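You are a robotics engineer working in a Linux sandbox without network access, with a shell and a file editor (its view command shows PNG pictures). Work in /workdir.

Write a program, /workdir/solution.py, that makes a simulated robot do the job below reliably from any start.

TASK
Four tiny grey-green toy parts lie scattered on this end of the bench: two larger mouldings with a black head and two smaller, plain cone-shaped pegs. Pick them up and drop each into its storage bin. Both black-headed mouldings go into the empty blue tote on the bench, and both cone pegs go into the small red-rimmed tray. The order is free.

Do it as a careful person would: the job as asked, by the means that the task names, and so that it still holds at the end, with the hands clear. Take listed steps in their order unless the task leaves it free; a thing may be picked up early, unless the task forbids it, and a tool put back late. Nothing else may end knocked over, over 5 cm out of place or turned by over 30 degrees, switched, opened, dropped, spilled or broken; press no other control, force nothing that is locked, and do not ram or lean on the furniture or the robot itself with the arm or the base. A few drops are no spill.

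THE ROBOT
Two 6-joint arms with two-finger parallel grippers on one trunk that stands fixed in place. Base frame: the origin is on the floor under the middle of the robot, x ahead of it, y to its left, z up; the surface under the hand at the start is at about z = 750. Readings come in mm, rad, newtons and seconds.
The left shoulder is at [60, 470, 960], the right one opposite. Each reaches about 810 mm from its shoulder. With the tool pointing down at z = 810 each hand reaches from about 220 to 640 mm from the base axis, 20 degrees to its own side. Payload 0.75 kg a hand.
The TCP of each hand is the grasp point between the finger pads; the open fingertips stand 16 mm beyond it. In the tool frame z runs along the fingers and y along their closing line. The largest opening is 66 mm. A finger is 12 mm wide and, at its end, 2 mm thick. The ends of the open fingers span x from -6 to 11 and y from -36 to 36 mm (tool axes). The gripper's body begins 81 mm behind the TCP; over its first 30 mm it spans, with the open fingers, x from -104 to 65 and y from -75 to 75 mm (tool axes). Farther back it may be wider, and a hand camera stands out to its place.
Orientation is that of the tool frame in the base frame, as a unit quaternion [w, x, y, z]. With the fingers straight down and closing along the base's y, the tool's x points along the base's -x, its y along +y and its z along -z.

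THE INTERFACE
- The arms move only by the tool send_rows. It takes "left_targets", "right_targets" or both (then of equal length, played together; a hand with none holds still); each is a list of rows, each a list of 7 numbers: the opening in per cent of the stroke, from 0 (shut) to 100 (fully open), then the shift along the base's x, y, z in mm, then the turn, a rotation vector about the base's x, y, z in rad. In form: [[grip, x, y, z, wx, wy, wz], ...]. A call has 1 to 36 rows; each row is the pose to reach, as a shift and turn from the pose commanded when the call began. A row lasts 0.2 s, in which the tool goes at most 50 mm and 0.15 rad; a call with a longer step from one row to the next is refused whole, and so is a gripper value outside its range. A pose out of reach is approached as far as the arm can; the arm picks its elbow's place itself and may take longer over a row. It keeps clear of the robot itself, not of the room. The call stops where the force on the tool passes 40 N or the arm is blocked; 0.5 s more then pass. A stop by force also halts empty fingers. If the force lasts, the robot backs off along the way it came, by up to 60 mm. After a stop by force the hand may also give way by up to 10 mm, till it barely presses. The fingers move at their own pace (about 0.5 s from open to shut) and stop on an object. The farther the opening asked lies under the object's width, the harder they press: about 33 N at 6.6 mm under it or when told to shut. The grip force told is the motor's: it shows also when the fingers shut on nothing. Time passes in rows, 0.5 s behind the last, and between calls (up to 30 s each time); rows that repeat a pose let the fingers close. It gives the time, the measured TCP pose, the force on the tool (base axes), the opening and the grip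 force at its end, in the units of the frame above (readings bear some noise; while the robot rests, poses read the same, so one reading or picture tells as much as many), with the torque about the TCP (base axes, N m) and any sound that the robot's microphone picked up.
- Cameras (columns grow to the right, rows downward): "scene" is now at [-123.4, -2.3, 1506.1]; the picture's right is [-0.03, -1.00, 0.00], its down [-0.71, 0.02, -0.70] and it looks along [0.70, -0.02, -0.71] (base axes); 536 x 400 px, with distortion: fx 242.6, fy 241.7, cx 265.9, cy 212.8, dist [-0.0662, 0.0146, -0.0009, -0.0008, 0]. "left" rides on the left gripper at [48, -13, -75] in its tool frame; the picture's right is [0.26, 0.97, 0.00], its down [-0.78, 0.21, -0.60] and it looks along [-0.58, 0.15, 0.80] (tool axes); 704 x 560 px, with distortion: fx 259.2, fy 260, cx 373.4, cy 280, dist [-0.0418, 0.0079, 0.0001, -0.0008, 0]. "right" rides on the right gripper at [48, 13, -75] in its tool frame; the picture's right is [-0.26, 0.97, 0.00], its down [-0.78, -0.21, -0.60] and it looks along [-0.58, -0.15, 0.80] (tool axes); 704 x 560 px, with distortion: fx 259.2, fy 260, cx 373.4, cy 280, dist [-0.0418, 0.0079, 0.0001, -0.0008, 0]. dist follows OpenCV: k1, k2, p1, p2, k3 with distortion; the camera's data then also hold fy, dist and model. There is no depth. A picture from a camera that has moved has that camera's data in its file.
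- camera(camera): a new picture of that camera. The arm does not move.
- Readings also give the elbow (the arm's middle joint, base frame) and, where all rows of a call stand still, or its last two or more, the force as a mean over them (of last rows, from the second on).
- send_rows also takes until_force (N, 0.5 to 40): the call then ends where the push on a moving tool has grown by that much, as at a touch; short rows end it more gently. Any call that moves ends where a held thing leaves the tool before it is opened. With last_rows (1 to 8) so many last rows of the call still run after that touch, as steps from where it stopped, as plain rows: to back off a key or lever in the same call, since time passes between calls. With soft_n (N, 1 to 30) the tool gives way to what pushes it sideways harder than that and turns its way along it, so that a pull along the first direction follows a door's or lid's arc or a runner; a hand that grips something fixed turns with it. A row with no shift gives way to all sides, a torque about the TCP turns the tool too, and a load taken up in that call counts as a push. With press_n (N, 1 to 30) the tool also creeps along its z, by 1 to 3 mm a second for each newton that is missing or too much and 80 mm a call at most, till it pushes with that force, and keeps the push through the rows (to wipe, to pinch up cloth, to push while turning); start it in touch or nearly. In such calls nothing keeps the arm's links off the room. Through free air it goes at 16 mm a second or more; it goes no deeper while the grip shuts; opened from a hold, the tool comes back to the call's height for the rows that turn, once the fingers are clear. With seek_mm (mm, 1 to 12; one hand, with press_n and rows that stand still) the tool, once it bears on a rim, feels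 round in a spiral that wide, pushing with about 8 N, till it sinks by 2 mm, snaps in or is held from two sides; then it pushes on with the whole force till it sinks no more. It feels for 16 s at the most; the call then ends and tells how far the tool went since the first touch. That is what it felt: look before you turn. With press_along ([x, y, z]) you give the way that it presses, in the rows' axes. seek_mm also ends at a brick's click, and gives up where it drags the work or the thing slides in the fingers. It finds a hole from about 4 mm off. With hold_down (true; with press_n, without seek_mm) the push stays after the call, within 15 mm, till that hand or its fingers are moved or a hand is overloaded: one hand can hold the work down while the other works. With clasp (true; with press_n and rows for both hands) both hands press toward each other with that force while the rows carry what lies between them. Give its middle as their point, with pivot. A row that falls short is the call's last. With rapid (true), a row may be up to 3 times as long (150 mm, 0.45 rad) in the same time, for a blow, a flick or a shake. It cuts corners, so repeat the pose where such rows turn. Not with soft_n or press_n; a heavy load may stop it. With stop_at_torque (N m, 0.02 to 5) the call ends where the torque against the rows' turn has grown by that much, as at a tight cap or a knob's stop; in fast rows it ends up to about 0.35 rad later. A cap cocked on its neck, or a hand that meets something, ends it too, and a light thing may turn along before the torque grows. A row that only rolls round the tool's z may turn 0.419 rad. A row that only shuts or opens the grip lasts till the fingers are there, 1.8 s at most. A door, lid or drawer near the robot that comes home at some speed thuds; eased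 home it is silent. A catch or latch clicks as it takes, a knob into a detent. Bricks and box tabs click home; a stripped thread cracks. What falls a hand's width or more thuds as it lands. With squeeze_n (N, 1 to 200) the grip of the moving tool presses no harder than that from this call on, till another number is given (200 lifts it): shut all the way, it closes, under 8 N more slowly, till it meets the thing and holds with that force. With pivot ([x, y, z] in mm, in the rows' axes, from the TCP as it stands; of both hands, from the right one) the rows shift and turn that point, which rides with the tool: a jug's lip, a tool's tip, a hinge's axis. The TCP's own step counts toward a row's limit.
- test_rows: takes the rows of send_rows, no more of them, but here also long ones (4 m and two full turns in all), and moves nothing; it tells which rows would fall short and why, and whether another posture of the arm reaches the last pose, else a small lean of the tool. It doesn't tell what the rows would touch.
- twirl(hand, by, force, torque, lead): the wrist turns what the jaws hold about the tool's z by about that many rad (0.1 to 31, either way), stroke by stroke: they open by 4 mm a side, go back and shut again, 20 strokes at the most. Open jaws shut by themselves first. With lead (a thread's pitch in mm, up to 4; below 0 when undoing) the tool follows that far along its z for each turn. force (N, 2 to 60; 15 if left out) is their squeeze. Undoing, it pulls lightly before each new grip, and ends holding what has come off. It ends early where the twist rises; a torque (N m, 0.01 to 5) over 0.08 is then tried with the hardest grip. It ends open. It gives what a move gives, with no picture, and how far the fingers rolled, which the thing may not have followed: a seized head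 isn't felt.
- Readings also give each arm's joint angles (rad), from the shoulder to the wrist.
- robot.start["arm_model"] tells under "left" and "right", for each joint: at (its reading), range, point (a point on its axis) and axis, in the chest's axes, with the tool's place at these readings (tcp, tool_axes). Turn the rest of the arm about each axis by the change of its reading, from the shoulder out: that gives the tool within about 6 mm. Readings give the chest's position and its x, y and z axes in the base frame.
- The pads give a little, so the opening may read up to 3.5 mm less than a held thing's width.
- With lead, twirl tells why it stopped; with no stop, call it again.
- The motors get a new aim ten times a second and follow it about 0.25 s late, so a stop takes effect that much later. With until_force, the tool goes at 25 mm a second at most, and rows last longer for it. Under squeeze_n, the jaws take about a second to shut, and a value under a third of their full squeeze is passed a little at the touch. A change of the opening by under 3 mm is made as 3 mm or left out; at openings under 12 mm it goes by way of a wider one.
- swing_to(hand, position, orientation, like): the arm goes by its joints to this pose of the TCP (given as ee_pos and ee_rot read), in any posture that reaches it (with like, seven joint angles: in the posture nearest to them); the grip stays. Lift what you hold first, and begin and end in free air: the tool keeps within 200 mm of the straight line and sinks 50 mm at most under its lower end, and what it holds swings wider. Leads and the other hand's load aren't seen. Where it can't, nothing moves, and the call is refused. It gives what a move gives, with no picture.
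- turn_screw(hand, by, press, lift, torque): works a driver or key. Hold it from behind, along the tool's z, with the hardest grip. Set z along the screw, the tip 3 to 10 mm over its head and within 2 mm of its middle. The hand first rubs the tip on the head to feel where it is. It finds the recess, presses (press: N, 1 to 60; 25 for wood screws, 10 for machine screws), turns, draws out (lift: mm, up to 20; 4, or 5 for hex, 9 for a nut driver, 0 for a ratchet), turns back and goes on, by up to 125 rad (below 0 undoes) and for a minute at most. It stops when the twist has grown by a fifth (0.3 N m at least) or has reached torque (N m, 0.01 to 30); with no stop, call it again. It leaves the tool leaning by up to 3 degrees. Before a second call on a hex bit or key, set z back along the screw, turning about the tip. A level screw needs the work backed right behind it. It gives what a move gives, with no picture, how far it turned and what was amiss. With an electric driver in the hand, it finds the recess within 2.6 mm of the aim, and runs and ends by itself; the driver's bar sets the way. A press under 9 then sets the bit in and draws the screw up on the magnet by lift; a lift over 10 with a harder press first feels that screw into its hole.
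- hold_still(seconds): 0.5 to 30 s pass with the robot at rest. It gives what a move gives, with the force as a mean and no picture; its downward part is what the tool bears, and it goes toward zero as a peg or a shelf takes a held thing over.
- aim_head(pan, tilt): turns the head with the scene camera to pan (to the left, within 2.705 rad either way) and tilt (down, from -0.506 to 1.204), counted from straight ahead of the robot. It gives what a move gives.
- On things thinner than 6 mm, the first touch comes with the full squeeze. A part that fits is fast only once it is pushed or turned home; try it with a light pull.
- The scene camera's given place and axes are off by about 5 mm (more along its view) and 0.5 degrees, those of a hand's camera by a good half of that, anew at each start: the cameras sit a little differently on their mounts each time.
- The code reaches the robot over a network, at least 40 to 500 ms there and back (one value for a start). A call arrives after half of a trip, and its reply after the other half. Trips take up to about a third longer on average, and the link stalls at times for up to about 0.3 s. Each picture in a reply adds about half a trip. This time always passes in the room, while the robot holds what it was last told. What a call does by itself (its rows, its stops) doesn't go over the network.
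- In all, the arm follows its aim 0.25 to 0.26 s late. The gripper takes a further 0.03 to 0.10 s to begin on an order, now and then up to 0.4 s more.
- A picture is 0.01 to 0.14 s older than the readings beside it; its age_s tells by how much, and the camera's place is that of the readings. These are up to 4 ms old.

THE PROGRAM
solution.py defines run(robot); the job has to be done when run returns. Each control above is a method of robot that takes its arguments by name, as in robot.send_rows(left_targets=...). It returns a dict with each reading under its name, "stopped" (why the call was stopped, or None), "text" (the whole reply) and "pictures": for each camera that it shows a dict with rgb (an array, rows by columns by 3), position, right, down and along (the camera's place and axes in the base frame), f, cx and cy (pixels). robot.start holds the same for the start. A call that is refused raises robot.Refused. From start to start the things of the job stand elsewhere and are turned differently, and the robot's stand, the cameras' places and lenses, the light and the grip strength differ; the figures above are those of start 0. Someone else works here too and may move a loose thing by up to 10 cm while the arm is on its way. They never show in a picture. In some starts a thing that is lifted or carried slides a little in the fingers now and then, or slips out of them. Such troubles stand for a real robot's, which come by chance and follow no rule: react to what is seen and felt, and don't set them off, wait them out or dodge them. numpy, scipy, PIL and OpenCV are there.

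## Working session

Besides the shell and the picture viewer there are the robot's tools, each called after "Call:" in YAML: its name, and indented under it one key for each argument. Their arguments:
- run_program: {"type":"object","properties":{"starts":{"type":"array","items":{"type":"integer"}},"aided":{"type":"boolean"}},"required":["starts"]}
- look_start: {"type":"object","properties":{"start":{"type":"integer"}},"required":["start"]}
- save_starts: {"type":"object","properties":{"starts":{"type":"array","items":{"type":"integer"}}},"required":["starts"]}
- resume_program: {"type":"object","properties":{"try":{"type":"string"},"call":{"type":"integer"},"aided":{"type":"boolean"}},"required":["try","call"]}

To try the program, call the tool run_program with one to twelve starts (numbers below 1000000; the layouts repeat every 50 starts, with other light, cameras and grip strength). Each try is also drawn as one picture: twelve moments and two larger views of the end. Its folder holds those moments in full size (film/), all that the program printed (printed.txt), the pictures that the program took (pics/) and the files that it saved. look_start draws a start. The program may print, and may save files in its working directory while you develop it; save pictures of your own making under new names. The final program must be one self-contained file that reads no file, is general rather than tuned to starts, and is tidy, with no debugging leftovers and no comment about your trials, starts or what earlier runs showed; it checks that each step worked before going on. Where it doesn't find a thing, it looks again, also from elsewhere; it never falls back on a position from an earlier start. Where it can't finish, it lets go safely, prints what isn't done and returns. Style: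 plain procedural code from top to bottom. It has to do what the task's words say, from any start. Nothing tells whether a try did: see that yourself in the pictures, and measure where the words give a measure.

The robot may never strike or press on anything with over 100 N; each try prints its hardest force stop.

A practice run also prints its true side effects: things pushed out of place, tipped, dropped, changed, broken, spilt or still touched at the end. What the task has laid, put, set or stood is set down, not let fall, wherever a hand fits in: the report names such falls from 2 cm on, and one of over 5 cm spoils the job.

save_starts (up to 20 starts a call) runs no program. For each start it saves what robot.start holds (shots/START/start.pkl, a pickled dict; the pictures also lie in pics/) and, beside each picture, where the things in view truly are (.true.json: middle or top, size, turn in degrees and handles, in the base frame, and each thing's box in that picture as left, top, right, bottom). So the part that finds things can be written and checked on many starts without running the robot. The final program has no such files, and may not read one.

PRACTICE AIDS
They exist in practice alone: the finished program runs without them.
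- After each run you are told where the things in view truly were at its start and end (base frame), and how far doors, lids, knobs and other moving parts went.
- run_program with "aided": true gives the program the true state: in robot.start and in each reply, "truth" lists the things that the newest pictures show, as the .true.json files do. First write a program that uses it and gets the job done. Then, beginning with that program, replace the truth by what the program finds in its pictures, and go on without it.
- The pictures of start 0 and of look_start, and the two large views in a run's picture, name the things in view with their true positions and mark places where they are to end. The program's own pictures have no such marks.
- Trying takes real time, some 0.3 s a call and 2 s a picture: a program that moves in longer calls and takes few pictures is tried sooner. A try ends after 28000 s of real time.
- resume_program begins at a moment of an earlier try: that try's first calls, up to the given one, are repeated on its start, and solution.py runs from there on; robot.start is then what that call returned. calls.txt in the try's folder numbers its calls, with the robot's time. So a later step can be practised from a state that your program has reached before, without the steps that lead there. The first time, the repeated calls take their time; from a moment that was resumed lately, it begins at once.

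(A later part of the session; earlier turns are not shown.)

```bash
cd /workdir && sed -n 330,680p main.py
```

```text
    for heading in range(0, 360, 5):
        template = cv2.GaussianBlur(silhouette(kind, heading, way[:2] / -way[2]), (0, 0), blur)
        scores = cv2.matchTemplate(patch, template, cv2.TM_CCOEFF_NORMED)
        _, score, _, at = cv2.minMaxLoc(scores)
        fits.append(SimpleNamespace(score=score, heading=heading, xy=centre + (np.array(at) - len(scores) // 2) * PATCH_MM))
    return max(fits, key=lambda fit: fit.score)


def find_parts(arm, view):
    """Sightings of all parts that lie in full view. Their moulding_lead is above 0 for a moulding, below for a peg."""
    cyan, blue = tints(arm, view)
    teal = (cyan - np.maximum(blue, 0) > 0.08) & (blue < 0.4) & (view.green > np.log(34)) & view.clear
    _, _, stats, centres = cv2.connectedComponentsWithStats(np.uint8(teal))
    sightings = []
    for k in np.argsort(-stats[1:, 4])[:40] + 1:
        centre = on_plane(view, rays_of(view, centres[k]), PART_Z)[0]
        if stats[k, 4] < 10 or centre[0] < TRUNK_FRONT or any(distance(centre, s.xy) < 10 for s in sightings):
            continue
        if distance(centre, view.place[:2]) > 1.4 * max(view.place[2] - PART_Z, 95):
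            continue
        patch = part_patch(view, cyan, blue, centre)
        if patch is None or np.percentile(patch[PATCH_RADIUS < 8], 85) < 0.07:
            continue
        fits = {kind: match_shape(view, patch, centre, kind) for kind in SHAPES}
        best = max(fits.values(), key=lambda fit: fit.score)
        dbg("   blob", best.xy, "d %.0f" % distance(np.r_[centre, PART_Z], view.place), *["%s %.2f %d" % (k[0], f.score, f.heading) for k, f in fits.items()])
        if best.score > 0.8:
            ray = (np.r_[best.xy, PART_Z] - view.place) @ view.axes
            sightings.append(SimpleNamespace(
                view=view, xy=best.xy, ray=ray / np.linalg.norm(ray), range=np.linalg.norm(ray), score=best.score,
                headings={kind: fit.heading for kind, fit in fits.items()},
                moulding_lead=fits["moulding"].score - fits["peg"].score))
    return sightings


def spot_of(arm, sighting):
    return on_plane(correct_view(arm, sighting.view), sighting.ray, PART_Z)


# ---------------------------------------------------------------- finding the bins

def new_bins():
    """Each kind's bin. Its sections (z, half width, half length) outline what is blue or red on it."""
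    tote = SimpleNamespace(name="tote", half=np.array([100, 155]), rim=822, wall=22, band=None, pose=None,
                           sections=np.array([(821, 100, 155), (808, 100, 155), (794, 95, 152), (780, 92, 152),
                                              (766, 89, 152), (753, 86, 155)]))
    tray = SimpleNamespace(name="tray", half=np.array([55, 100]), rim=776, wall=10, band=3, pose=None,
                           sections=np.array([(775, 52, 97), (770, 53, 98)]))
    return {"moulding": tote, "peg": tray}


def outside(xy, pose, half):
    """Distance from a rectangle with round corners, negative inside it."""
    c, s = np.cos(pose[2]), np.sin(pose[2])
    q = np.abs((xy - pose[:2]) @ [[c, -s], [s, c]]) - half + 13
    return np.linalg.norm(np.maximum(q, 0), axis=-1) + np.minimum(q.max(-1), 0) - 13


def in_bin(box, xy):
    return outside(xy, box.pose, box.half) < -5


def bin_pixels(box, view):
    """1 where a pixel has the bin's colour, -1 where it surely has not, else 0."""
    red, green, blue = view.red, view.green, view.blue
    if box.name == "tote":
        coloured, plain = (blue - red > 0.55) & (blue - green > 0.3) & (blue > np.log(55)), blue - red < 0.4
    else:
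        coloured = (red - green > 0.25) & (red - blue > 0.2) & (green - blue < 0.4 * (red - green)) & (red > np.log(70))
        plain = red - green < 0.12
    return (1 * coloured - (plain & (green > np.log(75)))) * view.clear


def fit_bin(box, views, stride=3):
    """Moves the bin's pose to where its outline explains the pictures; tells whether it was seen."""
    spots, signs = [], []
    for view in views:
        sign = bin_pixels(box, view)[::stride, ::stride]
        rays = rays_of(view, np.argwhere(np.ones(sign.shape))[:, ::-1] * stride)
        spot = np.array([on_plane(view, rays, z) for z in box.sections[:, 0]])
        near = (sign.ravel() != 0) & (outside(spot[0], box.pose, box.half) < 125)
        spots.append(spot[:, near])
        signs.append(sign.ravel()[near])
    spots, signs = np.concatenate(spots, 1), np.concatenate(signs)
    if (signs > 0).sum() < 60:
        return False

    def misses(pose, every=1):
        gap = outside(spots[:, ::every], pose, box.sections[:, None, 1:])
        gap = (gap if box.band is None else abs(gap) - box.band).min(0)
        return np.maximum(gap * signs[::every], 0)

    def refine(start):
        pose = least_squares(lambda pose: np.r_[4 * np.sqrt(np.log1p((misses(pose) / 4) ** 2)),
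                                                (pose - start) * [2, 2, 500]], start, x_scale=[1, 1, 0.01], xtol=1e-4).x
        return pose, (misses(pose) > 6).sum() / (signs > 0).sum()

    old = box.pose
    pose, wrong = refine(old)
    if wrong > 0.06 or distance(pose[:2], old[:2]) > 25:
        every = 1 + len(signs) // 2500
        shift = min(product(range(-120, 121, 12), range(-120, 121, 12), [0]), key=lambda shift: (
            np.log1p((misses(old + shift, every) / 10) ** 2).sum() + 0.1 * np.linalg.norm(shift)))
        pose, wrong = min((pose, wrong), refine(old + shift), key=lambda fit: fit[1])
    dbg("   bin", box.name, pose * [1, 1, 57.3], "from", old * [1, 1, 57.3], "wrong %.2f n %d" % (wrong, (signs > 0).sum()))
    if wrong < 0.2:
        box.pose = pose
    return wrong < 0.2


def find_bins(job):
    """Finds both bins with the head's camera, turning the head if one is not in sight."""
    for aim in (None, (0.0, 0.8), (0.3, 0.7), (-0.3, 0.7)):
        if aim:
            job.robot.aim_head(pan=aim[0], tilt=aim[1])
        view = take_view(job.robot, "scene")
        rays = rays_of(view, np.argwhere(view.clear)[:, ::-1])
        found = 0
        for box in job.bins.values():
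            spots = on_plane(view, rays[bin_pixels(box, view).ravel() > 0], box.rim - 10)
            spots = spots[(abs(spots - [530, 50]) < [230, 420]).all(1)]
            if len(spots):
                box.pose = np.r_[np.median(spots, 0), 0]
                found += fit_bin(box, [view], 1)
        if found == len(job.bins):
            return
    raise Setback("the tote and the tray were not both found")


# ---------------------------------------------------------------- room and reach

def finger_points(opening, side, levels):
    sections = np.array([np.interp(levels, FINGER[:, 0], column) for column in FINGER.T[1:]]).T
    return np.array([(x, side * (opening / 2 + y), z) for z, (least, most, thick) in zip(levels, sections)
                     for x in (least, most) for y in (0, thick)])


def hand_points(tips, axes, opening=GRIP_OPENING):
    """Points on the fingers, the gripper's body, its rail and the camera, for each of these poses."""
    fingers = [finger_points(opening, side, np.linspace(15.5, -81, 13)) for side in (-1, 1)]
    body = list(product(np.linspace(-104, 65, 11), np.linspace(-75, 75, 9), [-81]))
    others = [(0, -100, -120), (0, 100, -120), *product([64], [-35, 0, 35], [-62])]
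    return np.asarray(tips)[..., None, :] + (np.vstack([*fingers, body, others]) - TIP) @ np.swapaxes(axes, -1, -2)


def from_wall(box, points):
    return abs(outside(points[..., :2], box.pose, box.half) + box.wall / 2) - box.wall / 2


def room_for(job, tips, axes, parts=()):
    """The least gap between the hand and the bins, the trunk or these parts, for each pose."""
    points = hand_points(tips, axes)
    gaps = [points[..., 0] - TRUNK_FRONT]
    gaps += [np.maximum(from_wall(box, points), points[..., 2] - box.rim) for box in job.bins.values()]
    gaps += [np.maximum(distance(points[..., :2], part.xy) - 4, points[..., 2] - MAT_Z) for part in parts]
    return np.min(gaps, 0).min(-1)


def wrist_from_shoulder(arm, tips, axes):
    return tips + axes @ (WRIST - TIP) - arm.shoulder


def stretch(arm, tips, axes):
    """How far the wrist lies beyond its easy reach."""
    return np.linalg.norm(wrist_from_shoulder(arm, tips, axes), axis=-1) - WRIST_REACH


def best_poses(job, arm, tips, axes, costs, parts):
    """The poses that the arm reaches with room to spare, best first."""
    tips, axes = np.array(tips), np.array(axes)
    room, over = room_for(job, tips, axes, parts), stretch(arm, tips, axes)
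    costs = costs + np.interp(room, [5, 10, 20], [8, 3, 0]) + np.interp(over, [-25, 0, 25], [0, 1, 5])
    return [SimpleNamespace(tip=tips[k], axes=axes[k], cost=costs[k], room=room[k])
            for k in np.argsort(costs) if room[k] > 5 and over[k] < 25]


def first_in_reach(arm, poses):
    for pose in poses[:40:2]:
        rows = [row_to(arm, pose.tip + [0, 0, rise], pose.axes) for rise in (100, 0)]
        if "would fall short" not in arm.robot.test_rows(**targets(arm, rows))["text"]:
            return pose
    raise Setback(f"the {arm.name} hand has no clear way there")


def grips(job, arm, part):
    """The ways for this arm to grip the part."""
    now = tip_pose(arm)[1]
    tips, axes, costs = [], [], []
    for twist, lean in product(range(-90, 90, 5), (0, 8, 15, 22, 30, 36, -10, -20)):
        middle = -27 * arm.side
        yaw = middle + (part.headings[part.kind] + twist - middle) % 180 - 90
        if abs(yaw - middle) < 88:
            ahead = turn([0, 0, np.radians(yaw)])[:2, 0] * 7 * np.sin(np.radians(lean))
            tips.append(np.r_[part.xy + ahead, MAT_Z])
            axes.append(attitude(yaw, lean))
            costs.append(np.interp(abs(twist), *GRIP_COST[part.kind]) + LEAN_COST[part.kind] * max(lean, -1.5 * lean)
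                         + 0.2 * np.linalg.norm(turn_between(now, axes[-1])))
    return best_poses(job, arm, tips, axes, np.array(costs), [p for p in job.parts if p is not part])


def releases(job, arm, part, spots, middle, heights):
    """The ways for this arm to let the part go at one of these spots: best low, near the middle, apart from others."""
    others = [p for p in job.parts if p is not part]
    spot_costs = [0.015 * distance(spot, middle) + 0.1 * sum(max(50 - distance(spot, p.xy), 0) for p in others)
                  for spot in spots]
    outward = np.degrees(np.arctan2(*(middle - arm.shoulder[:2])[::-1]))
    tips, axes, costs = [], [], []
    for swing, lean in product((0, -18, 18, -36, 36), (0, 8, 16, 24, 32, 38)):
        pose = attitude(outward + swing, lean)
        for (spot, cost), z in product(zip(spots, spot_costs), heights):
            tips.append(np.r_[spot, z])
            axes.append(pose)
            costs.append(cost + 0.03 * lean + 0.005 * abs(swing) + np.interp(z - heights[0], [0, 20, 40], [0, 3, 12]))
    return best_poses(job, arm, tips, axes, np.array(costs), others)


def bin_releases(job, arm, part):
    box = job.bins[part.kind]
    steps = np.array(list(product(np.linspace(-1, 1, 5), np.linspace(-1, 1, 8)))) * (box.half - box.wall - 32)
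    spots = box.pose[:2] + steps @ turn([0, 0, box.pose[2]])[:2, :2].T
    return releases(job, arm, part, spots, box.pose[:2], BIN_FLOOR_Z + np.array([0, 12, 20, 28, 40]))


def handover_releases(job, arm, part):
    """The ways to set the part down in front of the bins, where the other arm reaches it."""
    middle = np.array([front_of_bins(job) - 110, 0])
    spots = [spot for spot in middle + list(product(range(-40, 41, 20), range(-150, 151, 25)))
             if stretch(other_arm(job, arm), np.r_[spot, MAT_Z], attitude(0)) < -15]
    return releases(job, arm, part, spots, middle, [MAT_Z]) if spots else []


def front_of_bins(job):
    return min(box.pose[0] - box.half[0] for box in job.bins.values())


def travel(job, arm, tip, axes):
    """Goes up as far as the bins on the way require, across, and down to the pose."""
    here, now = tip_pose(arm)
    shares = np.linspace(0, 1, 25)[:, None]
    points = hand_points((here + shares * (tip - here)) * [1, 1, 0], turn(shares * turn_between(now, axes)) @ now, STROKE)
    tops = np.max([np.where(from_wall(box, points) < 20, box.rim, MAT_Z) for box in job.bins.values()], 0)
    safe_z = (tops - points[..., 2]).max() + 35
    if here[2] < safe_z - 5:
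        reach(arm, np.r_[here[:2], safe_z], now, 12)
    reach(arm, np.r_[tip[:2], max(tip[2], safe_z)], axes)
    if tip[2] < safe_z - 5:
        move(arm, tip, axes, 12)


def park(arm):
    """Lifts the hand clear of everything and takes it to its own side."""
    if not arm.parked:
        here, now = tip_pose(arm)
        if here[2] < 880:
            reach(arm, np.r_[here[:2], 890], now)
        arm.opening = STROKE
        reach(arm, np.array([280, 340 * arm.side, 960]), attitude(0))
        arm.parked = True


# ---------------------------------------------------------------- taking stock

def bin_on_side(job, side):
    return max(job.bins.values(), key=lambda box: box.pose[1] * side)


def viewpoints(job, arm, wide):
    """Poses from which to see this arm's half of the bench and into the bin on it."""
    x, y, _ = bin_on_side(job, arm.side).pose
    front = max(front_of_bins(job), 370)
    poses = [(front - 100, y, 960, 0, 0), (front - 60, y - 50, 900, 30, 0), (front - 100, y + 40, 870, -30, 0),
             (x - 10, y, 950, 0, 12)]
    if wide:
        poses += [(x + 60, y + 30 * arm.side, 960, 0, 30), (x, y - 140 * arm.side, 930, -30 * arm.side, 15),
                  (front - 20, y - 150 * arm.side, 900, 0, 0), (front - 130, y + 110 * arm.side, 930, 0, 0)]
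    for *tip, yaw, lean in poses:
        tip, axes = np.array(tip, float), attitude(yaw, lean)
        while stretch(arm, tip, axes) > -5:
            tip[:2] -= 0.01 * wrist_from_shoulder(arm, tip, axes)[:2]
        yield tip, axes


def survey(job, arm, wide):
    """Looks the arm's half of the bench over, calibrates the arm on what it sees and returns the parts' tracks."""
    park(other_arm(job, arm))
    arm.opening = STROKE
    views, tracks = [], []
    for tip, axes in viewpoints(job, arm, wide):
        travel(job, arm, tip, axes)
        views.append(look(arm))
    if not arm.mount_known:
        calibrate_mount(arm, views[:3])
    for view in views:
        for sighting in find_parts(arm, correct_view(arm, view)):
            gaps = [distance(spot_of(arm, track[-1]), sighting.xy) if track[-1].view is not view else np.inf
                    for track in tracks]
            if min(gaps, default=np.inf) < 22:
                tracks[np.argmin(gaps)].append(sighting)
            else:
                tracks.append([sighting])
                arm.tracks.append(tracks[-1])
        calibrate_joints(arm)
    for box in job.bins.values():
        fit_bin(box, [correct_view(arm, view) for view in views], 4)
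    for track in tracks:
        for sighting in track:
            sighting.xy = spot_of(arm, sighting)
    return [track for track in tracks if not in_bin(bin_on_side(job, -arm.side), track[0].xy)]


def new_part(job, sightings):
    """A part as these sightings show it. Lying in a bin counts a little for being of that bin's kind."""
    nearest = min(sightings, key=lambda s: s.range)
    lead = np.average([s.moulding_lead for s in sightings], weights=[s.score ** 8 / s.range ** 2 for s in sightings])
    lead += 0.08 * in_bin(job.bins["moulding"], nearest.xy) - 0.08 * in_bin(job.bins["peg"], nearest.xy)
    return SimpleNamespace(xy=nearest.xy, headings=nearest.headings, moulding_lead=lead)


def take_stock(job, wide):
    """Finds the bins and lists the parts afresh, with the kind, place and heading of each."""
    for arm in job.arms:
        park(arm)
    find_bins(job)
    groups = []
    for arm in job.arms:
        unmatched = list(groups)
        for track in survey(job, arm, wide):
            gaps = [distance(group[0].xy, track[0].xy) for group in unmatched]
            if min(gaps, default=np.inf) < 32:
                unmatched.pop(np.argmin(gaps)).extend(track)
            else:
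                groups.append(list(track))
    parts = [new_part(job, group) for group in groups if len(group) > 1 or group[0].score > 0.84]
    job.parts = sorted(parts, key=lambda part: part.moulding_lead)
    pegs = sum(part.moulding_lead < 0 for part in parts)
    if len(parts) <= 2 * EACH_KIND:
        pegs = np.clip(pegs, len(parts) - EACH_KIND, EACH_KIND)
    for k, part in enumerate(job.parts):
        part.kind = "peg" if k < pegs else "moulding"
        dbg("PART", part.kind, part.xy, part.headings[part.kind], "lead %.2f" % part.moulding_lead, "stored" if stored(job, part) else "")


def stored(job, part):
    return in_bin(job.bins[part.kind], part.xy)


# ---------------------------------------------------------------- moving one part

def follow_bins(job, view):
    """Refits the bins to a hand's picture, after the head's camera has shown whether one was moved far."""
    overview = take_view(job.robot, "scene")
```

```bash
cd /workdir && sed -n 680,1000p main.py; cat rec.py; cat exp5.py
```

```text
    overview = take_view(job.robot, "scene")
    for box in job.bins.values():
        old = box.pose
        fit_bin(box, [overview], 1)
        if distance(box.pose[:2], old[:2]) < 35:
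            box.pose = old
        fit_bin(box, [view])


def follow_part(job, arm, part, view, within):
    """Finds the part again in a new picture."""
    others = [p.xy for p in job.parts if p is not part]
    sightings = [s for s in find_parts(arm, view) if distance(s.xy, part.xy) < within
                 and all(distance(s.xy, xy) > min(20, distance(s.xy, part.xy)) for xy in others)]
    if not sightings:
        return None
    sighting = min(sightings, key=lambda s: distance(s.xy, part.xy))
    part.xy, part.headings = sighting.xy, sighting.headings
    if sighting.score > 0.93 and abs(sighting.moulding_lead) > 0.06:
        part.kind = "moulding" if sighting.moulding_lead > 0 else "peg"
    return sighting


def choose_arm(job, part):
    """The arm that best grips the part and reaches its bin; else one that can pass it to the other."""
    choices = []
    for arm in job.arms:
        ways, ends = grips(job, arm, part), bin_releases(job, arm, part)
        if ways:
            choices.append((ways[0].cost + (ends[0].cost if ends else 20), arm))
            dbg("   arm", arm.name, "grip %.1f" % ways[0].cost, "end %.1f" % ends[0].cost if ends else "no end")
    if not choices:
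        raise Setback("neither hand fits in")
    return min(choices, key=lambda choice: choice[0])[1]


def line_up(job, arm, part):
    """Hovers over the part until a new picture bears the chosen grip out."""
    grip = first_in_reach(arm, grips(job, arm, part))
    for tries_left in (2, 1, 0):
        travel(job, arm, grip.tip + [0, 0, 95], grip.axes)
        view = look(arm)
        follow_bins(job, view)
        sighting = follow_part(job, arm, part, view, 130)
        if sighting is None:
            raise Setback("it is no longer where it was")
        better = first_in_reach(arm, grips(job, arm, part))
        same_turn = np.linalg.norm(turn_between(grip.axes, better.axes)) < 0.3
        dbg("grip", better.tip, Rotation.from_matrix(better.axes @ DOWN.T).as_euler("ZYX", degrees=True), "cost %.1f room %.0f" % (better.cost, better.room))
        if distance(better.tip, grip.tip) < 20 and (same_turn or not tries_left):
            return (better if same_turn else grip), sighting
        grip = better
    raise Setback("it does not lie still")


def touch_down(arm, xy, axes):
    """Sinks in small steps, steering as it goes, till the fingertips touch; then takes the weight off them."""
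    free = max(push_down(arm), 5)
    for _ in range(25):
        z = tip_pose(arm)[0][2]
        move(arm, np.r_[xy, z - 2], axes)
        dbg("   step", tip_pose(arm)[0] - np.r_[xy, 0], push_down(arm))
        if z - tip_pose(arm)[0][2] < 0.8 and push_down(arm) > free + 3:
            break
        if z < MAT_Z - 10:
            raise Setback("the fingers find no bench")
    for _ in range(5):
        send(arm, [[0, 0, 1.5, 0, 0, 0]] * 3)
        if push_down(arm) < free + 0.5:
            break
    dbg("   touch", tip_pose(arm)[0] - np.r_[xy, 0], push_down(arm))


def hover_z(pose, height):
    """The height for the middle of the fingertips at which their lowest corner is this far above the pose."""
    return pose.tip[2] + height + 12 * np.linalg.norm(pose.axes[:2, 2])


def lower_onto(job, arm, part):
    """Brings the open fingers down round the part; gives the grip if the part then lies right between them."""
    grip, sighting = line_up(job, arm, part)
    if stored(job, part):
        raise Setback("it already lies in its bin")
    aim = grip.tip[:2] - part.xy
    track = [sighting]
    arm.tracks.append(track)
    for height, within in ((60, 12), (32, 7), (15, 5)):
        move(arm, np.r_[part.xy + aim, hover_z(grip, height)], grip.axes, 12)
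        sighting = follow_part(job, arm, part, look(arm), within)
        if sighting is None:
            return None
        track.append(sighting)
        calibrate_joints(arm)
        part.xy = spot_of(arm, sighting)
    touch_down(arm, part.xy + aim, grip.axes)
    sighting = follow_part(job, arm, part, look(arm), 6)
    tip, axes = tip_pose(arm)
    across, along, _ = axes.T @ np.r_[part.xy + aim - tip[:2], 0]
    dbg("between", sighting is not None, "%.1f %.1f z %.1f" % (across, along, tip[2]))
    return grip if sighting and abs(across) < 3 and abs(along) < 4.5 and tip[2] < hover_z(grip, 9) else None


def holding(arm):
    return arm.opening == 0 and 1.5 < grip_width(arm) < 20


def check_held(arm):
    if not holding(arm):
        raise Setback("it is not in the fingers")


def pick_up(job, arm, part):
    arm.opening = GRIP_OPENING
    for _ in range(4):
        arm.last_grip = lower_onto(job, arm, part)
        if arm.last_grip:
            break
    else:
        raise Setback("the fingers do not get round it")
    set_opening(arm, 0)
    dbg("shut", grip_width(arm))
    check_held(arm)
    here, now = tip_pose(arm)
    move(arm, here + [0, 0, 45], now, 6)
    dbg("lifted", grip_width(arm))
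    check_held(arm)


def set_down(arm, pose):
    """From above the pose: lowers the part, till it touches where the hand gets that low, and opens the fingers."""
    move(arm, np.r_[pose.tip[:2], hover_z(pose, 28)], pose.axes, 10)
    move(arm, np.r_[pose.tip[:2], hover_z(pose, 12)], pose.axes, 10)
    if pose.tip[2] > BIN_FLOOR_Z:
        move(arm, pose.tip + [0, 0, 2], pose.axes, 5)
    else:
        touch_down(arm, pose.tip[:2], pose.axes)
        ground = tip_pose(arm)[0][2]
        for _ in range(8):
            if tip_pose(arm)[0][2] < ground + 2:
                send(arm, [[0, 0, 2, 0, 0, 0]] * 3)
    dbg("release", tip_pose(arm)[0], grip_width(arm), push_down(arm))
    set_opening(arm, GRIP_OPENING)


def put_down(job, arm, part):
    """Sets the part down in its bin or, where this arm does not reach that, on the mat for the other arm."""
    box = job.bins[part.kind]
    for _ in range(5):
        end = first_in_reach(arm, bin_releases(job, arm, part) or handover_releases(job, arm, part))
        dbg("end", end.tip, Rotation.from_matrix(end.axes @ DOWN.T).as_euler("ZYX", degrees=True), "cost %.1f room %.0f" % (end.cost, end.room))
        bound_for_bin = in_bin(box, end.tip[:2])
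        travel(job, arm, np.r_[end.tip[:2], (box.rim if bound_for_bin else MAT_Z) + 40], end.axes)
        check_held(arm)
        follow_bins(job, look(arm))
        if in_bin(box, end.tip[:2]) == bound_for_bin and room_for(job, end.tip, end.axes) > min(end.room, 16) - 5:
            break
    else:
        raise Setback("its bin does not stand still")
    set_down(arm, end)
    part.xy = end.tip[:2]
    reach(arm, end.tip + [0, 0, 100], end.axes, 12)
    if follow_part(job, arm, part, look(arm), 60) is None:
        raise Setback("it is not seen where it was let go")


def let_go_safely(job, arm):
    """After a setback: sets what the hand still holds back where it was taken from, and opens."""
    try:
        if holding(arm):
            travel(job, arm, arm.last_grip.tip + [0, 0, 45], arm.last_grip.axes)
            set_down(arm, arm.last_grip)
    finally:
        set_opening(arm, GRIP_OPENING)


def put_away(job, part):
    for _ in range(2):
        arm = choose_arm(job, part)
        park(other_arm(job, arm))
        dbg("FETCH", part.kind, part.xy, arm.name)
        try:
            pick_up(job, arm, part)
            put_down(job, arm, part)
        except (Setback, job.robot.Refused):
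            let_go_safely(job, arm)
            raise
        if stored(job, part):
            return


def attempt(job, what, step, *arguments):
    try:
        step(*arguments)
        return True
    except (Setback, job.robot.Refused) as setback:
        print(f"{what}: {setback}")
        return False


def run(robot):
    job = SimpleNamespace(robot=robot, arms=[new_arm(robot, "left", 1), new_arm(robot, "right", -1)],
                          bins=new_bins(), parts=[])
    wide, fruitless = False, 0
    for rounds_left in reversed(range(ROUNDS)):
        if not attempt(job, "Taking stock", take_stock, job, wide):
            continue
        loose = [part for part in job.parts if not stored(job, part)]
        wide = len(job.parts) < 2 * EACH_KIND and not loose
        fruitless += wide
        if not rounds_left or fruitless > 2 or not (loose or wide):
            break
        for part in sorted(loose, key=lambda part: -part.xy[1]):
            attempt(job, f"Putting a {part.kind} away", put_away, job, part)
    for arm in job.arms:
        attempt(job, f"Clearing the {arm.name} hand", park, arm)
    for kind, box in job.bins.items():
        count = sum(part.kind == kind and stored(job, part) for part in job.parts)
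        print(f"{'Done' if count >= EACH_KIND else 'Not done'}: {count} of {EACH_KIND} {kind}s seen in the {box.name}.")


import pickle as _pickle, traceback as _tb, builtins as _b, time as _time
np.set_printoptions(precision=1, suppress=True, linewidth=200)
_inner = run


class _Rec:
    def __init__(s, robot):
        s._r = robot; s.start = robot.start; s.Refused = robot.Refused; s.log = [("start", {}, robot.start)]
    def __getattr__(s, n):
        f = getattr(s._r, n)
        def g(**k):
            if len(s.log) > 520: raise RuntimeError('cap')
            r = f(**k)
            q = {a: b for a, b in r.items() if a != "text" or n == "test_rows"}
            q["pictures"] = {c: {**p, "rgb": cv2.imencode(".png", np.ascontiguousarray(p["rgb"]))[1]} for c, p in r.get("pictures", {}).items()}
            s.log.append((n, k, q))
            if r.get("stopped"): dbg("   [stopped: %s]" % r["stopped"])
            if n == "test_rows" and "would fall" in r["text"]: dbg("   [test: %s]" % r["text"][:200])
            if "sound" in r.get("text", "").lower(): dbg("   [%s]" % [l for l in r["text"].split("\n") if "sound" in l.lower()])
            return r
        return g


def run(robot):
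    rec = _Rec(robot)
    out = open("trace.txt", "w")
    def p(*a):
        _b.print("%3d" % (len(rec.log) - 1), *a, file=out); out.flush()
    def pr(*a):
        p("!!", *a); _b.print(*a)
    globals()["dbg"] = p; globals()["print"] = pr
    try:
        _inner(rec)
    except Exception:
        p(_tb.format_exc()); _b.print(_tb.format_exc())
    finally:
        p("cpu %.0f" % _time.process_time())
        _pickle.dump(rec.log, open("log.pkl", "wb"))

KIND = "peg"; N = 24; SQ = (1, 2, 3, 4.5)
def run(robot):
    global SQUEEZE_N
    job = SimpleNamespace(robot=robot, arms=[new_arm(robot, "left", 1), new_arm(robot, "right", -1)], bins=new_bins(), parts=[])
    take_stock(job, False)
    rng = np.random.default_rng(int(job.parts[0].xy[0]))
    arm = job.arms[KIND != "peg"]; park(other_arm(job, arm))
    mine = sorted([p for p in job.parts if p.kind == KIND], key=lambda p: -p.xy[1] * arm.side)
    part = mine[0]
    globals()["follow_bins"] = lambda *a: None
    home = np.array([front_of_bins(job) - 120, 290 if KIND == "peg" else -130])
    for n in range(N):
        SQUEEZE_N = SQ[n % len(SQ)]
        dbg("TRIAL", n, SQUEEZE_N)
        try:
            pick_up(job, arm, part)
            here, now = tip_pose(arm)
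            far = np.r_[home + [40, -120 * arm.side], 830]
            move(arm, far, attitude(rng.uniform(-70, 10) * arm.side)); dbg("carried", grip_width(arm))
            end = SimpleNamespace(tip=np.r_[home + rng.uniform(-12, 12, 2), MAT_Z], axes=attitude(rng.uniform(-50, 10) * arm.side))
            move(arm, end.tip + [0, 0, 60], end.axes)
            set_down(arm, end); part.xy = end.tip[:2]
            reach(arm, end.tip + [0, 0, 100], end.axes, 12)
            s = follow_part(job, arm, part, look(arm), 60)
            dbg("OK", s and (s.xy - end.tip[:2], round(s.score, 2)))
        except (Setback, robot.Refused) as e:
            dbg("FAIL", e)
            set_opening(arm, GRIP_OPENING)
            travel(job, arm, np.r_[home + [40, -40 * arm.side], 930], attitude(0))
            if follow_part(job, arm, part, look(arm), 200) is None:
                take_stock(job, False); park(other_arm(job, arm))
                mine = [p for p in job.parts if p.kind == KIND and not stored(job, p)]
                if not mine: return
                part = min(mine, key=lambda p: distance(p.xy, home))
```

```bash
cd /workdir && cat closings.py; cat cl2.py; cat tr.py; cat closeup.py; cat ds.py; cat lib.py; ls runs; ls runs/012_start0
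```

```text
import pickle,sys,glob,numpy as np
from scipy.spatial.transform import Rotation
np.set_printoptions(precision=1,suppress=True,linewidth=200)
for run in sys.argv[1:]:
    try: L=pickle.load(open(run+'/log.pkl','rb'))
    except Exception: continue
    last={'left':100,'right':100}; prev=None
    for i,(n,k,r) in enumerate(L):
        for name in last:
            rows=k.get(name+'_targets') if n=='send_rows' else None
            if not rows: continue
            if rows[-1][0]==0 and last[name]>0 and prev:
                p=np.array(r[name+'_ee_pos']); w,x,y,z=r[name+'_ee_rot']; A=Rotation.from_quat([x,y,z,w]).as_matrix()
                ps=[t for t in prev if 'peg' in t['name'] or 'mould' in t['name']]
                if ps and p[2]<790:
                    t=min(ps,key=lambda t:np.linalg.norm(t['centre'][:2]-p[:2]))
                    qs=[u for u in r['truth'] if u['name']==t['name'] and all(u['centre']!=o['centre'] for o in ps if o is not t)]
                    if qs:
                        u=min(qs,key=lambda u:np.linalg.norm(np.subtract(u['centre'],t['centre'])))
                        cl=np.degrees(np.arctan2(A[1,1],A[0,1])); off=90 if 'peg' in t['name'] else 0
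                        tw=lambda t:(cl-t['yaw']-off+90)%180-90
                        d=A.T@np.subtract(u['centre'],t['centre']); lean=np.degrees(np.arcsin(-A[2,0]))
                        later=[]
                        for j in range(i+1,len(L)):
                            rr=L[j][1].get(name+'_targets') if L[j][0]=='send_rows' else None
                            if rr:
                                if rr[-1][0]>0: break
                                later.append((L[j][2][name+'_grip_width'],L[j][2][name+'_finger_force']))
                        print(run[5:],i,name[0],t['name'][:1],'sq',k.get('squeeze_n'),'twist %4.0f->%4.0f tilt %d->%d lean %3.0f'%(tw(t),tw(u),t['tilt'],u['tilt'],lean),'d',d[:2],'w',r[name+'_grip_width'],'f',r[name+'_finger_force'],'later',later[:1],later[-1:])
            last[name]=rows[-1][0]
        if r.get('truth'): prev=r['truth']
import pickle,sys,re,numpy as np
from scipy.spatial.transform import Rotation
np.set_printoptions(precision=1,suppress=True,linewidth=200)
for run in sys.argv[1:]:
    L=pickle.load(open(run+'/log.pkl','rb')); tr=open(run+'/trace.txt').read().split('\n')
    for j,l in enumerate(tr):
        m=re.match(r'\s*(\d+) shut',l)
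        if not m: continue
        i=int(m.group(1)); bt=[x for x in tr[j-4:j] if 'between' in x][-1].split()
        r=L[i][2]; p=np.array(r['left_ee_pos']); w,x,y,z=r['left_ee_rot']; A=Rotation.from_quat([x,y,z,w]).as_matrix()
        def peg(r,p):
            ps=[t for t in r['truth'] if 'peg' in t['name']]; return min(ps,key=lambda t:np.linalg.norm(t['centre']-p))
        t0=peg(L[i-1][2],p)
        if t0['tilt']>120: continue
        blobs=[x for x in tr[j-6:j] if 'blob' in x]; b=min(blobs,key=lambda x:float(re.search(r' d (\d+)',x).group(1))); h=int(b.split()[-1])
        side=np.sign(A[:2,1]@[np.cos(np.radians(h)),np.sin(np.radians(h))])
        ser=[]
        for k in range(i,min(i+9,len(L))):
            q=L[k][2]
            if 'left_ee_pos' not in q or L[k][0]!='send_rows': continue
            if L[k][1]['left_targets'][-1][0]>0: break
            t=peg(q,np.array(q['left_ee_pos'])); ser.append('%d/%.1f'%(t['tilt'],q['left_grip_width']))
        roll=np.degrees(np.arcsin(A[2,1]))*side
        print(run[-2:],i,'sq',L[i][1]['squeeze_n'],'pin side %+d'%side,'across',bt[3],'to pin %.1f'%(float(bt[4])*side),'z',bt[6],'roll(pin up) %.1f'%roll,'zc',peg(r,p)['centre'][2],*ser[:5])
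import pickle,sys,numpy as np
np.set_printoptions(precision=1,suppress=True,linewidth=200)
L=pickle.load(open(sys.argv[1]+'/log.pkl','rb')); a,b=int(sys.argv[2]),int(sys.argv[3]); name=sys.argv[4]
for i in range(a,b+1):
    n,k,r=L[i]
    if n=='test_rows': continue
    rows=k.get(name+'_targets')
    ps=[(t['name'][0],t['centre'],t['yaw'],t['tilt']) for t in r.get('truth',[]) if 'peg' in t['name'] or 'mould' in t['name']]
    print(i,n[:4],r.get('clock'),len(rows) if rows else '',np.array(rows[-1]) if rows else '',r.get(name+'_ee_pos'),'w',r.get(name+'_grip_width'),r.get(name+'_finger_force'),'F',r.get(name+'_contact_force'),r.get('stopped') and 'STOP',r.get('sound',''),ps)
import pickle,sys,cv2,numpy as np
def load(run):
    L=pickle.load(open(run+'/log.pkl','rb'))
    for n,k,r in L[1:]:
        for p in r['pictures'].values(): p['rgb']=cv2.imdecode(p['rgb'],1)
    return L
if __name__=='__main__':
    L=load(sys.argv[1]); T=[]
    for i in map(int,sys.argv[2:]):
        if L[i][0]!='camera': continue
        p=list(L[i][2]['pictures'].values())[0]
        im=cv2.resize(p['rgb'][160:290,300:450,::-1],None,fx=2.5,fy=2.5,interpolation=cv2.INTER_CUBIC); cv2.putText(im,str(i),(3,14),0,0.5,(0,255,255)); T.append(im)
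    while len(T)%5: T.append(T[0]*0)
    cv2.imwrite('v.png',np.vstack([np.hstack(T[i:i+5]) for i in range(0,len(T),5)]))
"""dataset of hand views with rgb + truth, poses corrected with the run's calibration at the end"""
import pickle,sys,cv2,numpy as np,os
from types import SimpleNamespace
from replay import Replay, End
def collect(run):
    src=open(run+'/solution.py').read().split('import pickle as _pickle')[0]
    G={'print':lambda *a:None,'dbg':lambda *a:None}; exec(src,G); R=Replay(run); V=[]; look=G['look']
    def lk(arm):
        v=look(arm)
        png=R.log[-1][2]['pictures'][arm.name]['rgb']
        V.append(SimpleNamespace(png=png,call=R.i,truth=R.log[-1][2].get('truth'),name=arm.name,run=run,lens=v.lens,dist=v.dist,place=v.place,axes=v.axes,
             tool_place=v.tool_place,tool_axes=v.tool_axes,width=v.width,clear=cv2.imencode('.png',np.uint8(v.clear))[1],cast=arm.cast.copy(),v=v,arm=arm))
        return v
    G['look']=lk
    try: G['run'](R)
    except End as e: print('end',e)
    except Exception as e: print('exc',repr(e))
    for w in V:
        G['correct_view'](w.arm,w.v); w.place,w.axes,w.tool_place,w.tool_axes=w.v.place,w.v.axes,w.v.tool_place,w.v.tool_axes
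        w.cast=w.arm.cast.copy(); del w.v,w.arm
    pickle.dump(V,open(run+'/ds.pkl','wb')); print(run,len(V))
def load(*runs):
    for run in runs:
        for w in pickle.load(open(run+'/ds.pkl','rb')):
            v=SimpleNamespace(**vars(w))
            v.rgb=cv2.imdecode(w.png,1)
            logs=np.log(cv2.GaussianBlur(v.rgb.astype(np.float32),(0,0),0.6)+12)
            v.red,v.green,v.blue=logs[...,0],logs[...,1],logs[...,2]
            v.clear=cv2.imdecode(w.clear,0)>0
            yield v
if __name__=='__main__':
    for r in sys.argv[1:]: collect(r)
import pickle,cv2,numpy as np,ds
from types import SimpleNamespace
def program(path='main.py',verbose=False):
    G={'dbg':(print if verbose else lambda *a:None),'__name__':'prog'}; exec(open(path).read(),G); return SimpleNamespace(**G),G
def old_views(M,*runs):
    for run in runs:
        for w in pickle.load(open(run+'/views.pkl','rb')):
            v=SimpleNamespace(**vars(w)); v.rgb=cv2.imdecode(w.png,1)
            logs=np.log(cv2.GaussianBlur(v.rgb.astype(np.float32),(0,0),0.6)+12)
            v.red,v.green,v.blue=logs[...,0],logs[...,1],logs[...,2]
            clear=np.ones(v.red.shape,np.uint8)
            for side in (-1, 1):
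                pixels = M.project_tool(v, M.finger_points(v.width, side, M.FINGER[:, 0]))
                end = pixels[-4:].mean(0)
                outline = np.vstack([pixels, end + 4 * (pixels[:-4] - end)]).clip(-9000, 9000)
                cv2.fillConvexPoly(clear, cv2.convexHull(np.int32(outline)), 0)
            v.clear = cv2.erode(clear, np.ones((3, 3)), borderValue=0) > 0
            yield v
def where(t,truth):
    for b in truth:
        if 'tote' in b['name'] and abs(t['centre'][0]-b['centre'][0])<95 and abs(t['centre'][1]-b['centre'][1])<150: return 'tote'
        if 'tray' in b['name'] and abs(t['centre'][0]-b['centre'][0])<55 and abs(t['centre'][1]-b['centre'][1])<100: return 'tray'
    return 'mat'
def parts(truth):
    return [t for t in truth or [] if 'moulding' in t['name'] or 'peg' in t['name']]
003_start0
004_start0
004_start4
005_start15
005_start3
006_start10
006_start3
006_start4
007_start10
007_start21
007_start4
008_start0
009_start0
010_start0
010_start4
011_start0
011_start23
011_start5
012_start0
012_start23
calls.txt
ds.pkl
film
film.png
log.pkl
pics
printed.txt
solution.py
trace.txt
```

```bash
cd /workdir && cat t5.py; cat t3.py; cat t6.py; cat t7.py; cat summ.txt | head -50
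```

```text
from lib import *
import sys
from scipy.optimize import minimize
cv2.setNumThreads(1)
M,G=program()
P=pickle.load(open('patches.pkl','rb'))
R=np.hypot(*np.indices((129,129))-64)/4
def pmap(p):
    gc,gb=np.median(p.cyan[R>12]),np.median(p.blue[R>12])
    m=(gb-p.blue)/4 if gb>0.35 else p.cyan-gc-np.maximum(p.blue-gb,0)
    return np.float32(np.clip(m,0,0.22)*(p.clear>0.5))
def shape(kind,q):
    if kind=='moulding':
        x1,r1,x2,y2,r2,hb,h0,xh,rh,ht,hl=q
        return [[(x,y,h,r) for h in (h0,hb) for x,y,r in ((x1,0,r1),(x2,y2,r2),(x2,-y2,r2))],[(xh,0,hl,rh),(xh,0,ht,rh)]]
    xb,w,hb,top,xt,xn,wn,hn,xp,hp,r,rp,hlow=q
    return [[(xb,w,hb,r),(xb,-w,hb,r),(xt,0,top,r),(xb-0.4,0,hlow,r),(xn,wn,hn,r),(xn,-wn,hn,r)],[(xn,0,hn,rp),(xp,0,hp,rp)]]
Q={'moulding':[-4.8,3.6,-1.1,2.9,3.3,4.5,0.5,4.8,2.8,6.5,2],'peg':[-5.3,4.5,3,5.5,-5,1.5,1.6,2,5.6,1.2,0.9,0.9,0.5]}
def score(p,kind,h):
    way=np.r_[p.c,M.PART_Z]-p.place; blur=np.linalg.norm(way)/p.lens[0,0]/0.25
    t=cv2.GaussianBlur(M.silhouette(kind,h,way[:2]/-way[2]),(0,0),blur*BL[0])
    return cv2.matchTemplate(p.m,t,cv2.TM_CCOEFF_NORMED).max()
BL=[1.0]
if __name__=='__main__':
    kind=sys.argv[1]; rng=np.random.default_rng(0)
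    L=[p for p in P if p.kind==kind and p.near>22 and p.t['tilt']<120]
    slope=np.array([np.linalg.norm(p.c-p.place[:2])/(p.place[2]-756) for p in L])
    w=np.array([ (0.3+s)*(0.4 if p.run.endswith('010_start0') else 1)*(0.5 if p.where!='mat' else 1) for p,s in zip(L,slope)])
    L=[L[i] for i in rng.choice(len(L),90,replace=False,p=w/w.sum())]
    for p in L: p.m=pmap(p)
    q=np.array(Q[kind],float)
    for it in range(3):
        G['SHAPES'][kind]=shape(kind,q)
        for p in L:
            hs=np.arange(0,360,4); s=[score(p,kind,h) for h in hs]; p.h=hs[np.argmax(s)]; p.s=max(s)
        print('mean',np.mean([p.s for p in L]),np.percentile([p.s for p in L],[0,10,50]),flush=True)
        def f(x):
            G['SHAPES'][kind]=shape(kind,np.r_[x[:-1]]); BL[0]=max(x[-1],0.3)
            return -np.mean([max(score(p,kind,p.h),0.85) for p in L])+2e-4*np.sum((x[:-1]-Q[kind])**2)
        x=np.r_[q,BL[0]]; fx=f(x)
        for step in (0.5,0.25,0.12):
            for rep in range(2):
                for i in range(len(x)):
                    for sg in (1,-1):
                        y=x.copy(); y[i]+=sg*step*(0.4 if i==len(x)-1 else 1); fy=f(y)
                        if fy<fx: x,fx=y,fy; break
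        q=x[:-1]; BL[0]=x[-1]; print(kind,fx,x.round(2).tolist(),flush=True)
# labelled patches: rectified log channels round each true part (re-centred on the blob)
from lib import *
import itertools,sys
M,G=program()
P=[]; arm=SimpleNamespace(cast=np.zeros(2))
for v in itertools.chain(ds.load('runs/010_start0','runs/010_start4'),old_views(M,*['runs/'+r for r in ('005_start15','005_start3','006_start10','006_start3','006_start4','007_start10','007_start21','007_start4')])):
    M.teal_map(arm,v)
    cyan,blue=v.green-v.red-arm.cast[0],v.blue-v.green-arm.cast[1]
    det=((cyan-1.0*np.maximum(blue,0))>0.08)&(v.green>np.log(34))&(blue<0.4)&v.clear
    n,lab,st,cen=cv2.connectedComponentsWithStats(np.uint8(det))
    if n<2: continue
    xy=M.on_plane(v,M.rays_of(v,cen[1:]),M.PART_Z); area=st[1:,4]
    ps=parts(v.truth)
    for t in ps:
        if t['centre'][2]>765: continue
        d=np.linalg.norm(xy-t['centre'][:2],axis=1); ok=(d<24)&(area>=8)
        if not ok.any(): continue
        k=np.argmax(area*ok); c=xy[k]
        if np.linalg.norm(c-v.place[:2])>1.4*(v.place[2]-M.PART_Z): continue
        if M.top_view(v,v.clear,c,16)[28:-28,28:-28].mean()<0.97: continue
        near=min([np.linalg.norm(np.subtract(u['centre'],t['centre'])) for u in ps if u is not t]+[99])
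        P.append(SimpleNamespace(run=v.run,call=v.call,kind='moulding' if 'mould' in t['name'] else 'peg',where=where(t,v.truth),t=t,near=near,c=c,
            place=v.place,lens=v.lens,cyan=M.top_view(v,cyan,c,16),blue=M.top_view(v,blue,c,16),green=M.top_view(v,v.green,c,16),clear=M.top_view(v,v.clear,c,16),
            range=np.linalg.norm(np.r_[c,M.PART_Z]-v.place),arm=v.name))
pickle.dump(P,open('patches.pkl','wb'))
import collections; print(collections.Counter((p.kind,p.where,p.t['tilt']//20*20) for p in P))
from lib import *
import itertools,sys,time
cv2.setNumThreads(1)
M,G=program()
src=open('main.py').read().replace('best.score > 0.8:','best.score > 0.6:'); G={'dbg':lambda *a:None}; exec(src,G); M=SimpleNamespace(**G)
out=[]; miss=[]; arm=SimpleNamespace(cast=np.zeros(2))
it=ds.load('runs/010_start0','runs/010_start4') if sys.argv[1]=='a' else old_views(M,*['runs/'+r for r in ('005_start15','005_start3','006_start10','006_start3','006_start4','007_start10','007_start21','007_start4')])
for v in it:
    S=M.find_parts(arm,v); ps=parts(v.truth)
    for s in S:
        d=[np.linalg.norm(s.xy-t['centre'][:2]) for t in ps]; t=ps[np.argmin(d)] if d and min(d)<30 else None
        near=min([np.linalg.norm(np.subtract(u['centre'],t['centre'])) for u in ps if u is not t]+[99]) if t else 99
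        out.append(SimpleNamespace(run=v.run,call=v.call,xy=s.xy,score=s.score,lead=s.moulding_lead,range=s.range,headings=s.headings,t=t,where=where(t,v.truth) if t else None,near=near,z=v.place[2]))
    for t in ps:
        px=M.project(v,t['centre'])[0]
        if t['centre'][2]<765 and 40<px[0]<660 and 40<px[1]<520 and v.clear[int(px[1]),int(px[0])] and np.linalg.norm(v.place[:2]-t['centre'][:2])<1.25*(v.place[2]-756):
            sc=max([s.score for s in S if np.linalg.norm(s.xy-t['centre'][:2])<30]+[0])
            miss.append((v.run,v.call,t['name'][0],where(t,v.truth),int(np.linalg.norm(v.place-t['centre'])),round(sc,2),v.width))
pickle.dump((out,miss),open('s_%s.pkl'%sys.argv[1],'wb'))
import pickle,numpy as np
O=[];Mi=[]
for k in 'ab':
    o,m=pickle.load(open('s_%s.pkl'%k,'rb')); O+=o; Mi+=m
np.set_printoptions(precision=3,suppress=True)
for kind in 'bc':
  for w in ('mat','tote','tray'):
    for lo,hi in ((0,135),(135,220),(220,300),(300,600)):
        L=[o for o in O if o.t and o.t['name'][0]==kind and o.where==w and lo<=o.range<hi and o.near>20 and o.t['centre'][2]<765 and o.t['tilt']<120]
        if L: print(kind,w,lo,len(L),'score',np.percentile([o.score for o in L],[0,3,10,50]),'lead',np.percentile([o.lead for o in L],[0,3,50,97,100]))
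print('standing',[(round(o.score,2),round(o.lead,2),int(o.range)) for o in O if o.t and o.t['tilt']>120 and o.t['centre'][2]<765])
print('merged',[(round(o.score,2),round(o.lead,2),int(o.range)) for o in O if o.t and o.near<=20][::3])
print('false',[(o.run[5:],o.call,o.xy.round().tolist(),round(o.score,2),round(o.lead,2),int(o.range)) for o in O if not o.t and o.score>0.75])
print('held',[(o.run[5:],o.call,round(o.score,2)) for o in O if o.t and o.t['centre'][2]>=765])
print('missed mat',[m for m in Mi if m[3]=='mat' and m[5]<0.88])
== 0 L [326.7, 261.7, 1097.4] [-0.003, 0.001, 1.0, 0.003] R [285.2, -55.1, 1068.8] [-0.003, -0.001, 1.0, -0.005] [0.0, -0.1, 960.0] [-0.026, 0.791]
    black-headed m (385.0, -114.0, 757.0) [18.0, 13.0, 7.0] -48.0 0 [753.0, 760.0] lr
    black-headed m (416.0, 101.0, 757.0) [18.0, 13.0, 7.0] -11.0 0 [753.0, 760.0] lr
    cone peg       (308.0, 254.0, 755.0) [11.0, 6.0, 13.0] -20.0 82 [751.0, 759.0] lr
    cone peg       (323.0, 180.0, 755.0) [11.0, 6.0, 13.0] -90.0 82 [751.0, 759.0] lr
    empty blue tot (526.0, -79.0, 786.0) [310.0, 200.0, 68.0] -90.0 1 [750.0, 822.0] slr
    fan speed knob (455.0, 548.0, 820.0) None None None None sl
    small red tray (501.0, 213.0, 763.0) [200.0, 110.0, 22.0] -90.0 2 [750.0, 776.0] slr
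== 1 L [331.5, 255.4, 1120.0] [-0.004, 0.001, 1.0, 0.003] R [283.5, -61.3, 1080.3] [-0.003, -0.001, 1.0, -0.005] [-0.0, -0.1, 960.2] [0.272, 0.759]
    black-headed m (362.0, -115.0, 757.0) [18.0, 13.0, 7.0] -104.0 0 [753.0, 760.0] lr
    black-headed m (374.0, -16.0, 757.0) [18.0, 13.0, 7.0] -77.0 0 [753.0, 760.0] lr
    cone peg       (308.0, 254.0, 755.0) [11.0, 6.0, 13.0] -20.0 82 [751.0, 759.0] lr
    cone peg       (323.0, 180.0, 755.0) [11.0, 6.0, 13.0] -90.0 82 [751.0, 759.0] lr
    empty blue tot (526.0, -79.0, 786.0) [310.0, 200.0, 68.0] -90.0 1 [750.0, 822.0] slr
    fan speed knob (455.0, 548.0, 820.0) None None None None sl
    small red tray (501.0, 213.0, 763.0) [200.0, 110.0, 22.0] -90.0 2 [750.0, 776.0] slr
== 2 L [367.2, 201.2, 1004.0] [-0.003, 0.001, 1.0, 0.004] R [284.8, -54.8, 1077.4] [-0.002, -0.001, 1.0, -0.006] [-0.1, 0.0, 960.0] [-0.223, 0.881]
    black-headed m (352.0, -121.0, 757.0) [18.0, 13.0, 7.0] 156.0 0 [753.0, 760.0] lr
    black-headed m (361.0, -69.0, 757.0) [18.0, 13.0, 7.0] -77.0 0 [753.0, 760.0] lr
    cone peg       (308.0, 254.0, 755.0) [11.0, 6.0, 13.0] -20.0 82 [751.0, 759.0] lr
    cone peg       (323.0, 180.0, 755.0) [11.0, 6.0, 13.0] -90.0 82 [751.0, 759.0] lr
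    empty blue tot (526.0, -79.0, 786.0) [310.0, 200.0, 68.0] -90.0 1 [750.0, 822.0] slr
    fan speed knob (455.0, 548.0, 820.0) None None None None sl
    small red tray (501.0, 212.0, 763.0) [200.0, 110.0, 22.0] -90.0 2 [750.0, 776.0] slr
== 3 L [385.1, 341.4, 1063.0] [-0.004, 0.0, 1.0, 0.002] R [345.0, -78.7, 1002.5] [-0.004, -0.001, 1.0, -0.006] [-0.0, 0.0, 960.0] [-0.175, 0.937]
    black-headed m (286.0, 5.0, 757.0) [18.0, 13.0, 7.0] -150.0 0 [753.0, 760.0] r
    black-headed m (302.0, -62.0, 757.0) [18.0, 13.0, 7.0] 174.0 0 [753.0, 760.0] r
    cone peg       (308.0, 254.0, 755.0) [11.0, 6.0, 13.0] -20.0 82 [751.0, 759.0] lr
    cone peg       (323.0, 180.0, 755.0) [11.0, 6.0, 13.0] -90.0 82 [751.0, 759.0] lr
    empty blue tot (526.0, -79.0, 786.0) [310.0, 200.0, 68.0] -90.0 1 [750.0, 822.0] slr
    fan speed knob (455.0, 548.0, 820.0) None None None None sl
    small red tray (501.0, 212.0, 763.0) [200.0, 110.0, 22.0] -90.0 2 [750.0, 776.0] slr
== 4 L [358.3, 216.0, 1044.0] [-0.006, 0.001, 1.0, 0.003] R [342.9, -88.3, 1026.4] [-0.004, -0.002, 1.0, -0.004] [-0.2, 0.0, 960.0] [0.173, 0.991]
    black-headed m (334.0, -71.0, 757.0) [18.0, 13.0, 7.0] 146.0 0 [753.0, 760.0] lr
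    black-headed m (445.0, -64.0, 757.0) [18.0, 13.0, 7.0] -3.0 0 [753.0, 760.0] lr
    cone peg       (358.0, 254.0, 755.0) [11.0, 6.0, 13.0] -20.0 82 [751.0, 759.0] lr
    cone peg       (373.0, 180.0, 755.0) [11.0, 6.0, 13.0] -90.0 82 [751.0, 759.0] lr
    empty blue tot (576.0, -79.0, 786.0) [310.0, 200.0, 68.0] -90.0 1 [750.0, 822.0] slr
    fan speed knob (505.0, 548.0, 820.0) None None None None s
    small red tray (551.0, 212.0, 763.0) [200.0, 110.0, 22.0] -90.0 2 [750.0, 776.0] slr
== 5 L [343.9, 238.8, 1084.4] [-0.004, 0.001, 1.0, 0.004] R [347.6, -64.6, 1002.1] [-0.003, 0.0, 1.0, -0.006] [-0.1, 0.0, 960.0] [0.019, 0.911]
    black-headed m (276.0, 25.0, 757.0) [18.0, 13.0, 7.0] -35.0 0 [753.0, 760.0] lr
    black-headed m (331.0, -30.0, 757.0) [18.0, 13.0, 7.0] -10.0 0 [753.0, 760.0] lr
    cone peg       (258.0, 254.0, 755.0) [11.0, 6.0, 13.0] -20.0 82 [751.0, 759.0] l
    cone peg       (273.0, 180.0, 755.0) [11.0, 6.0, 13.0] -90.0 82 [751.0, 759.0] l
    empty blue tot (476.0, -79.0, 786.0) [310.0, 200.0, 68.0] -90.0 1 [750.0, 822.0] slr
    fan speed knob (405.0, 548.0, 820.0) None None None None sl
    small red tray (451.0, 213.0, 763.0) [200.0, 110.0, 22.0] -90.0 2 [750.0, 776.0] slr
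== 6 L [352.4, 225.8, 1065.0] [-0.004, 0.001, 1.0, 0.004] R [325.6, -139.2, 1004.8] [-0.003, 0.0, 1.0, -0.003] [-0.1, 0.1, 960.0] [-0.11, 0.953]
    black-headed m (338.0, -157.0, 757.0) [18.0, 13.0, 7.0] -42.0 0 [753.0, 760.0] lr
```

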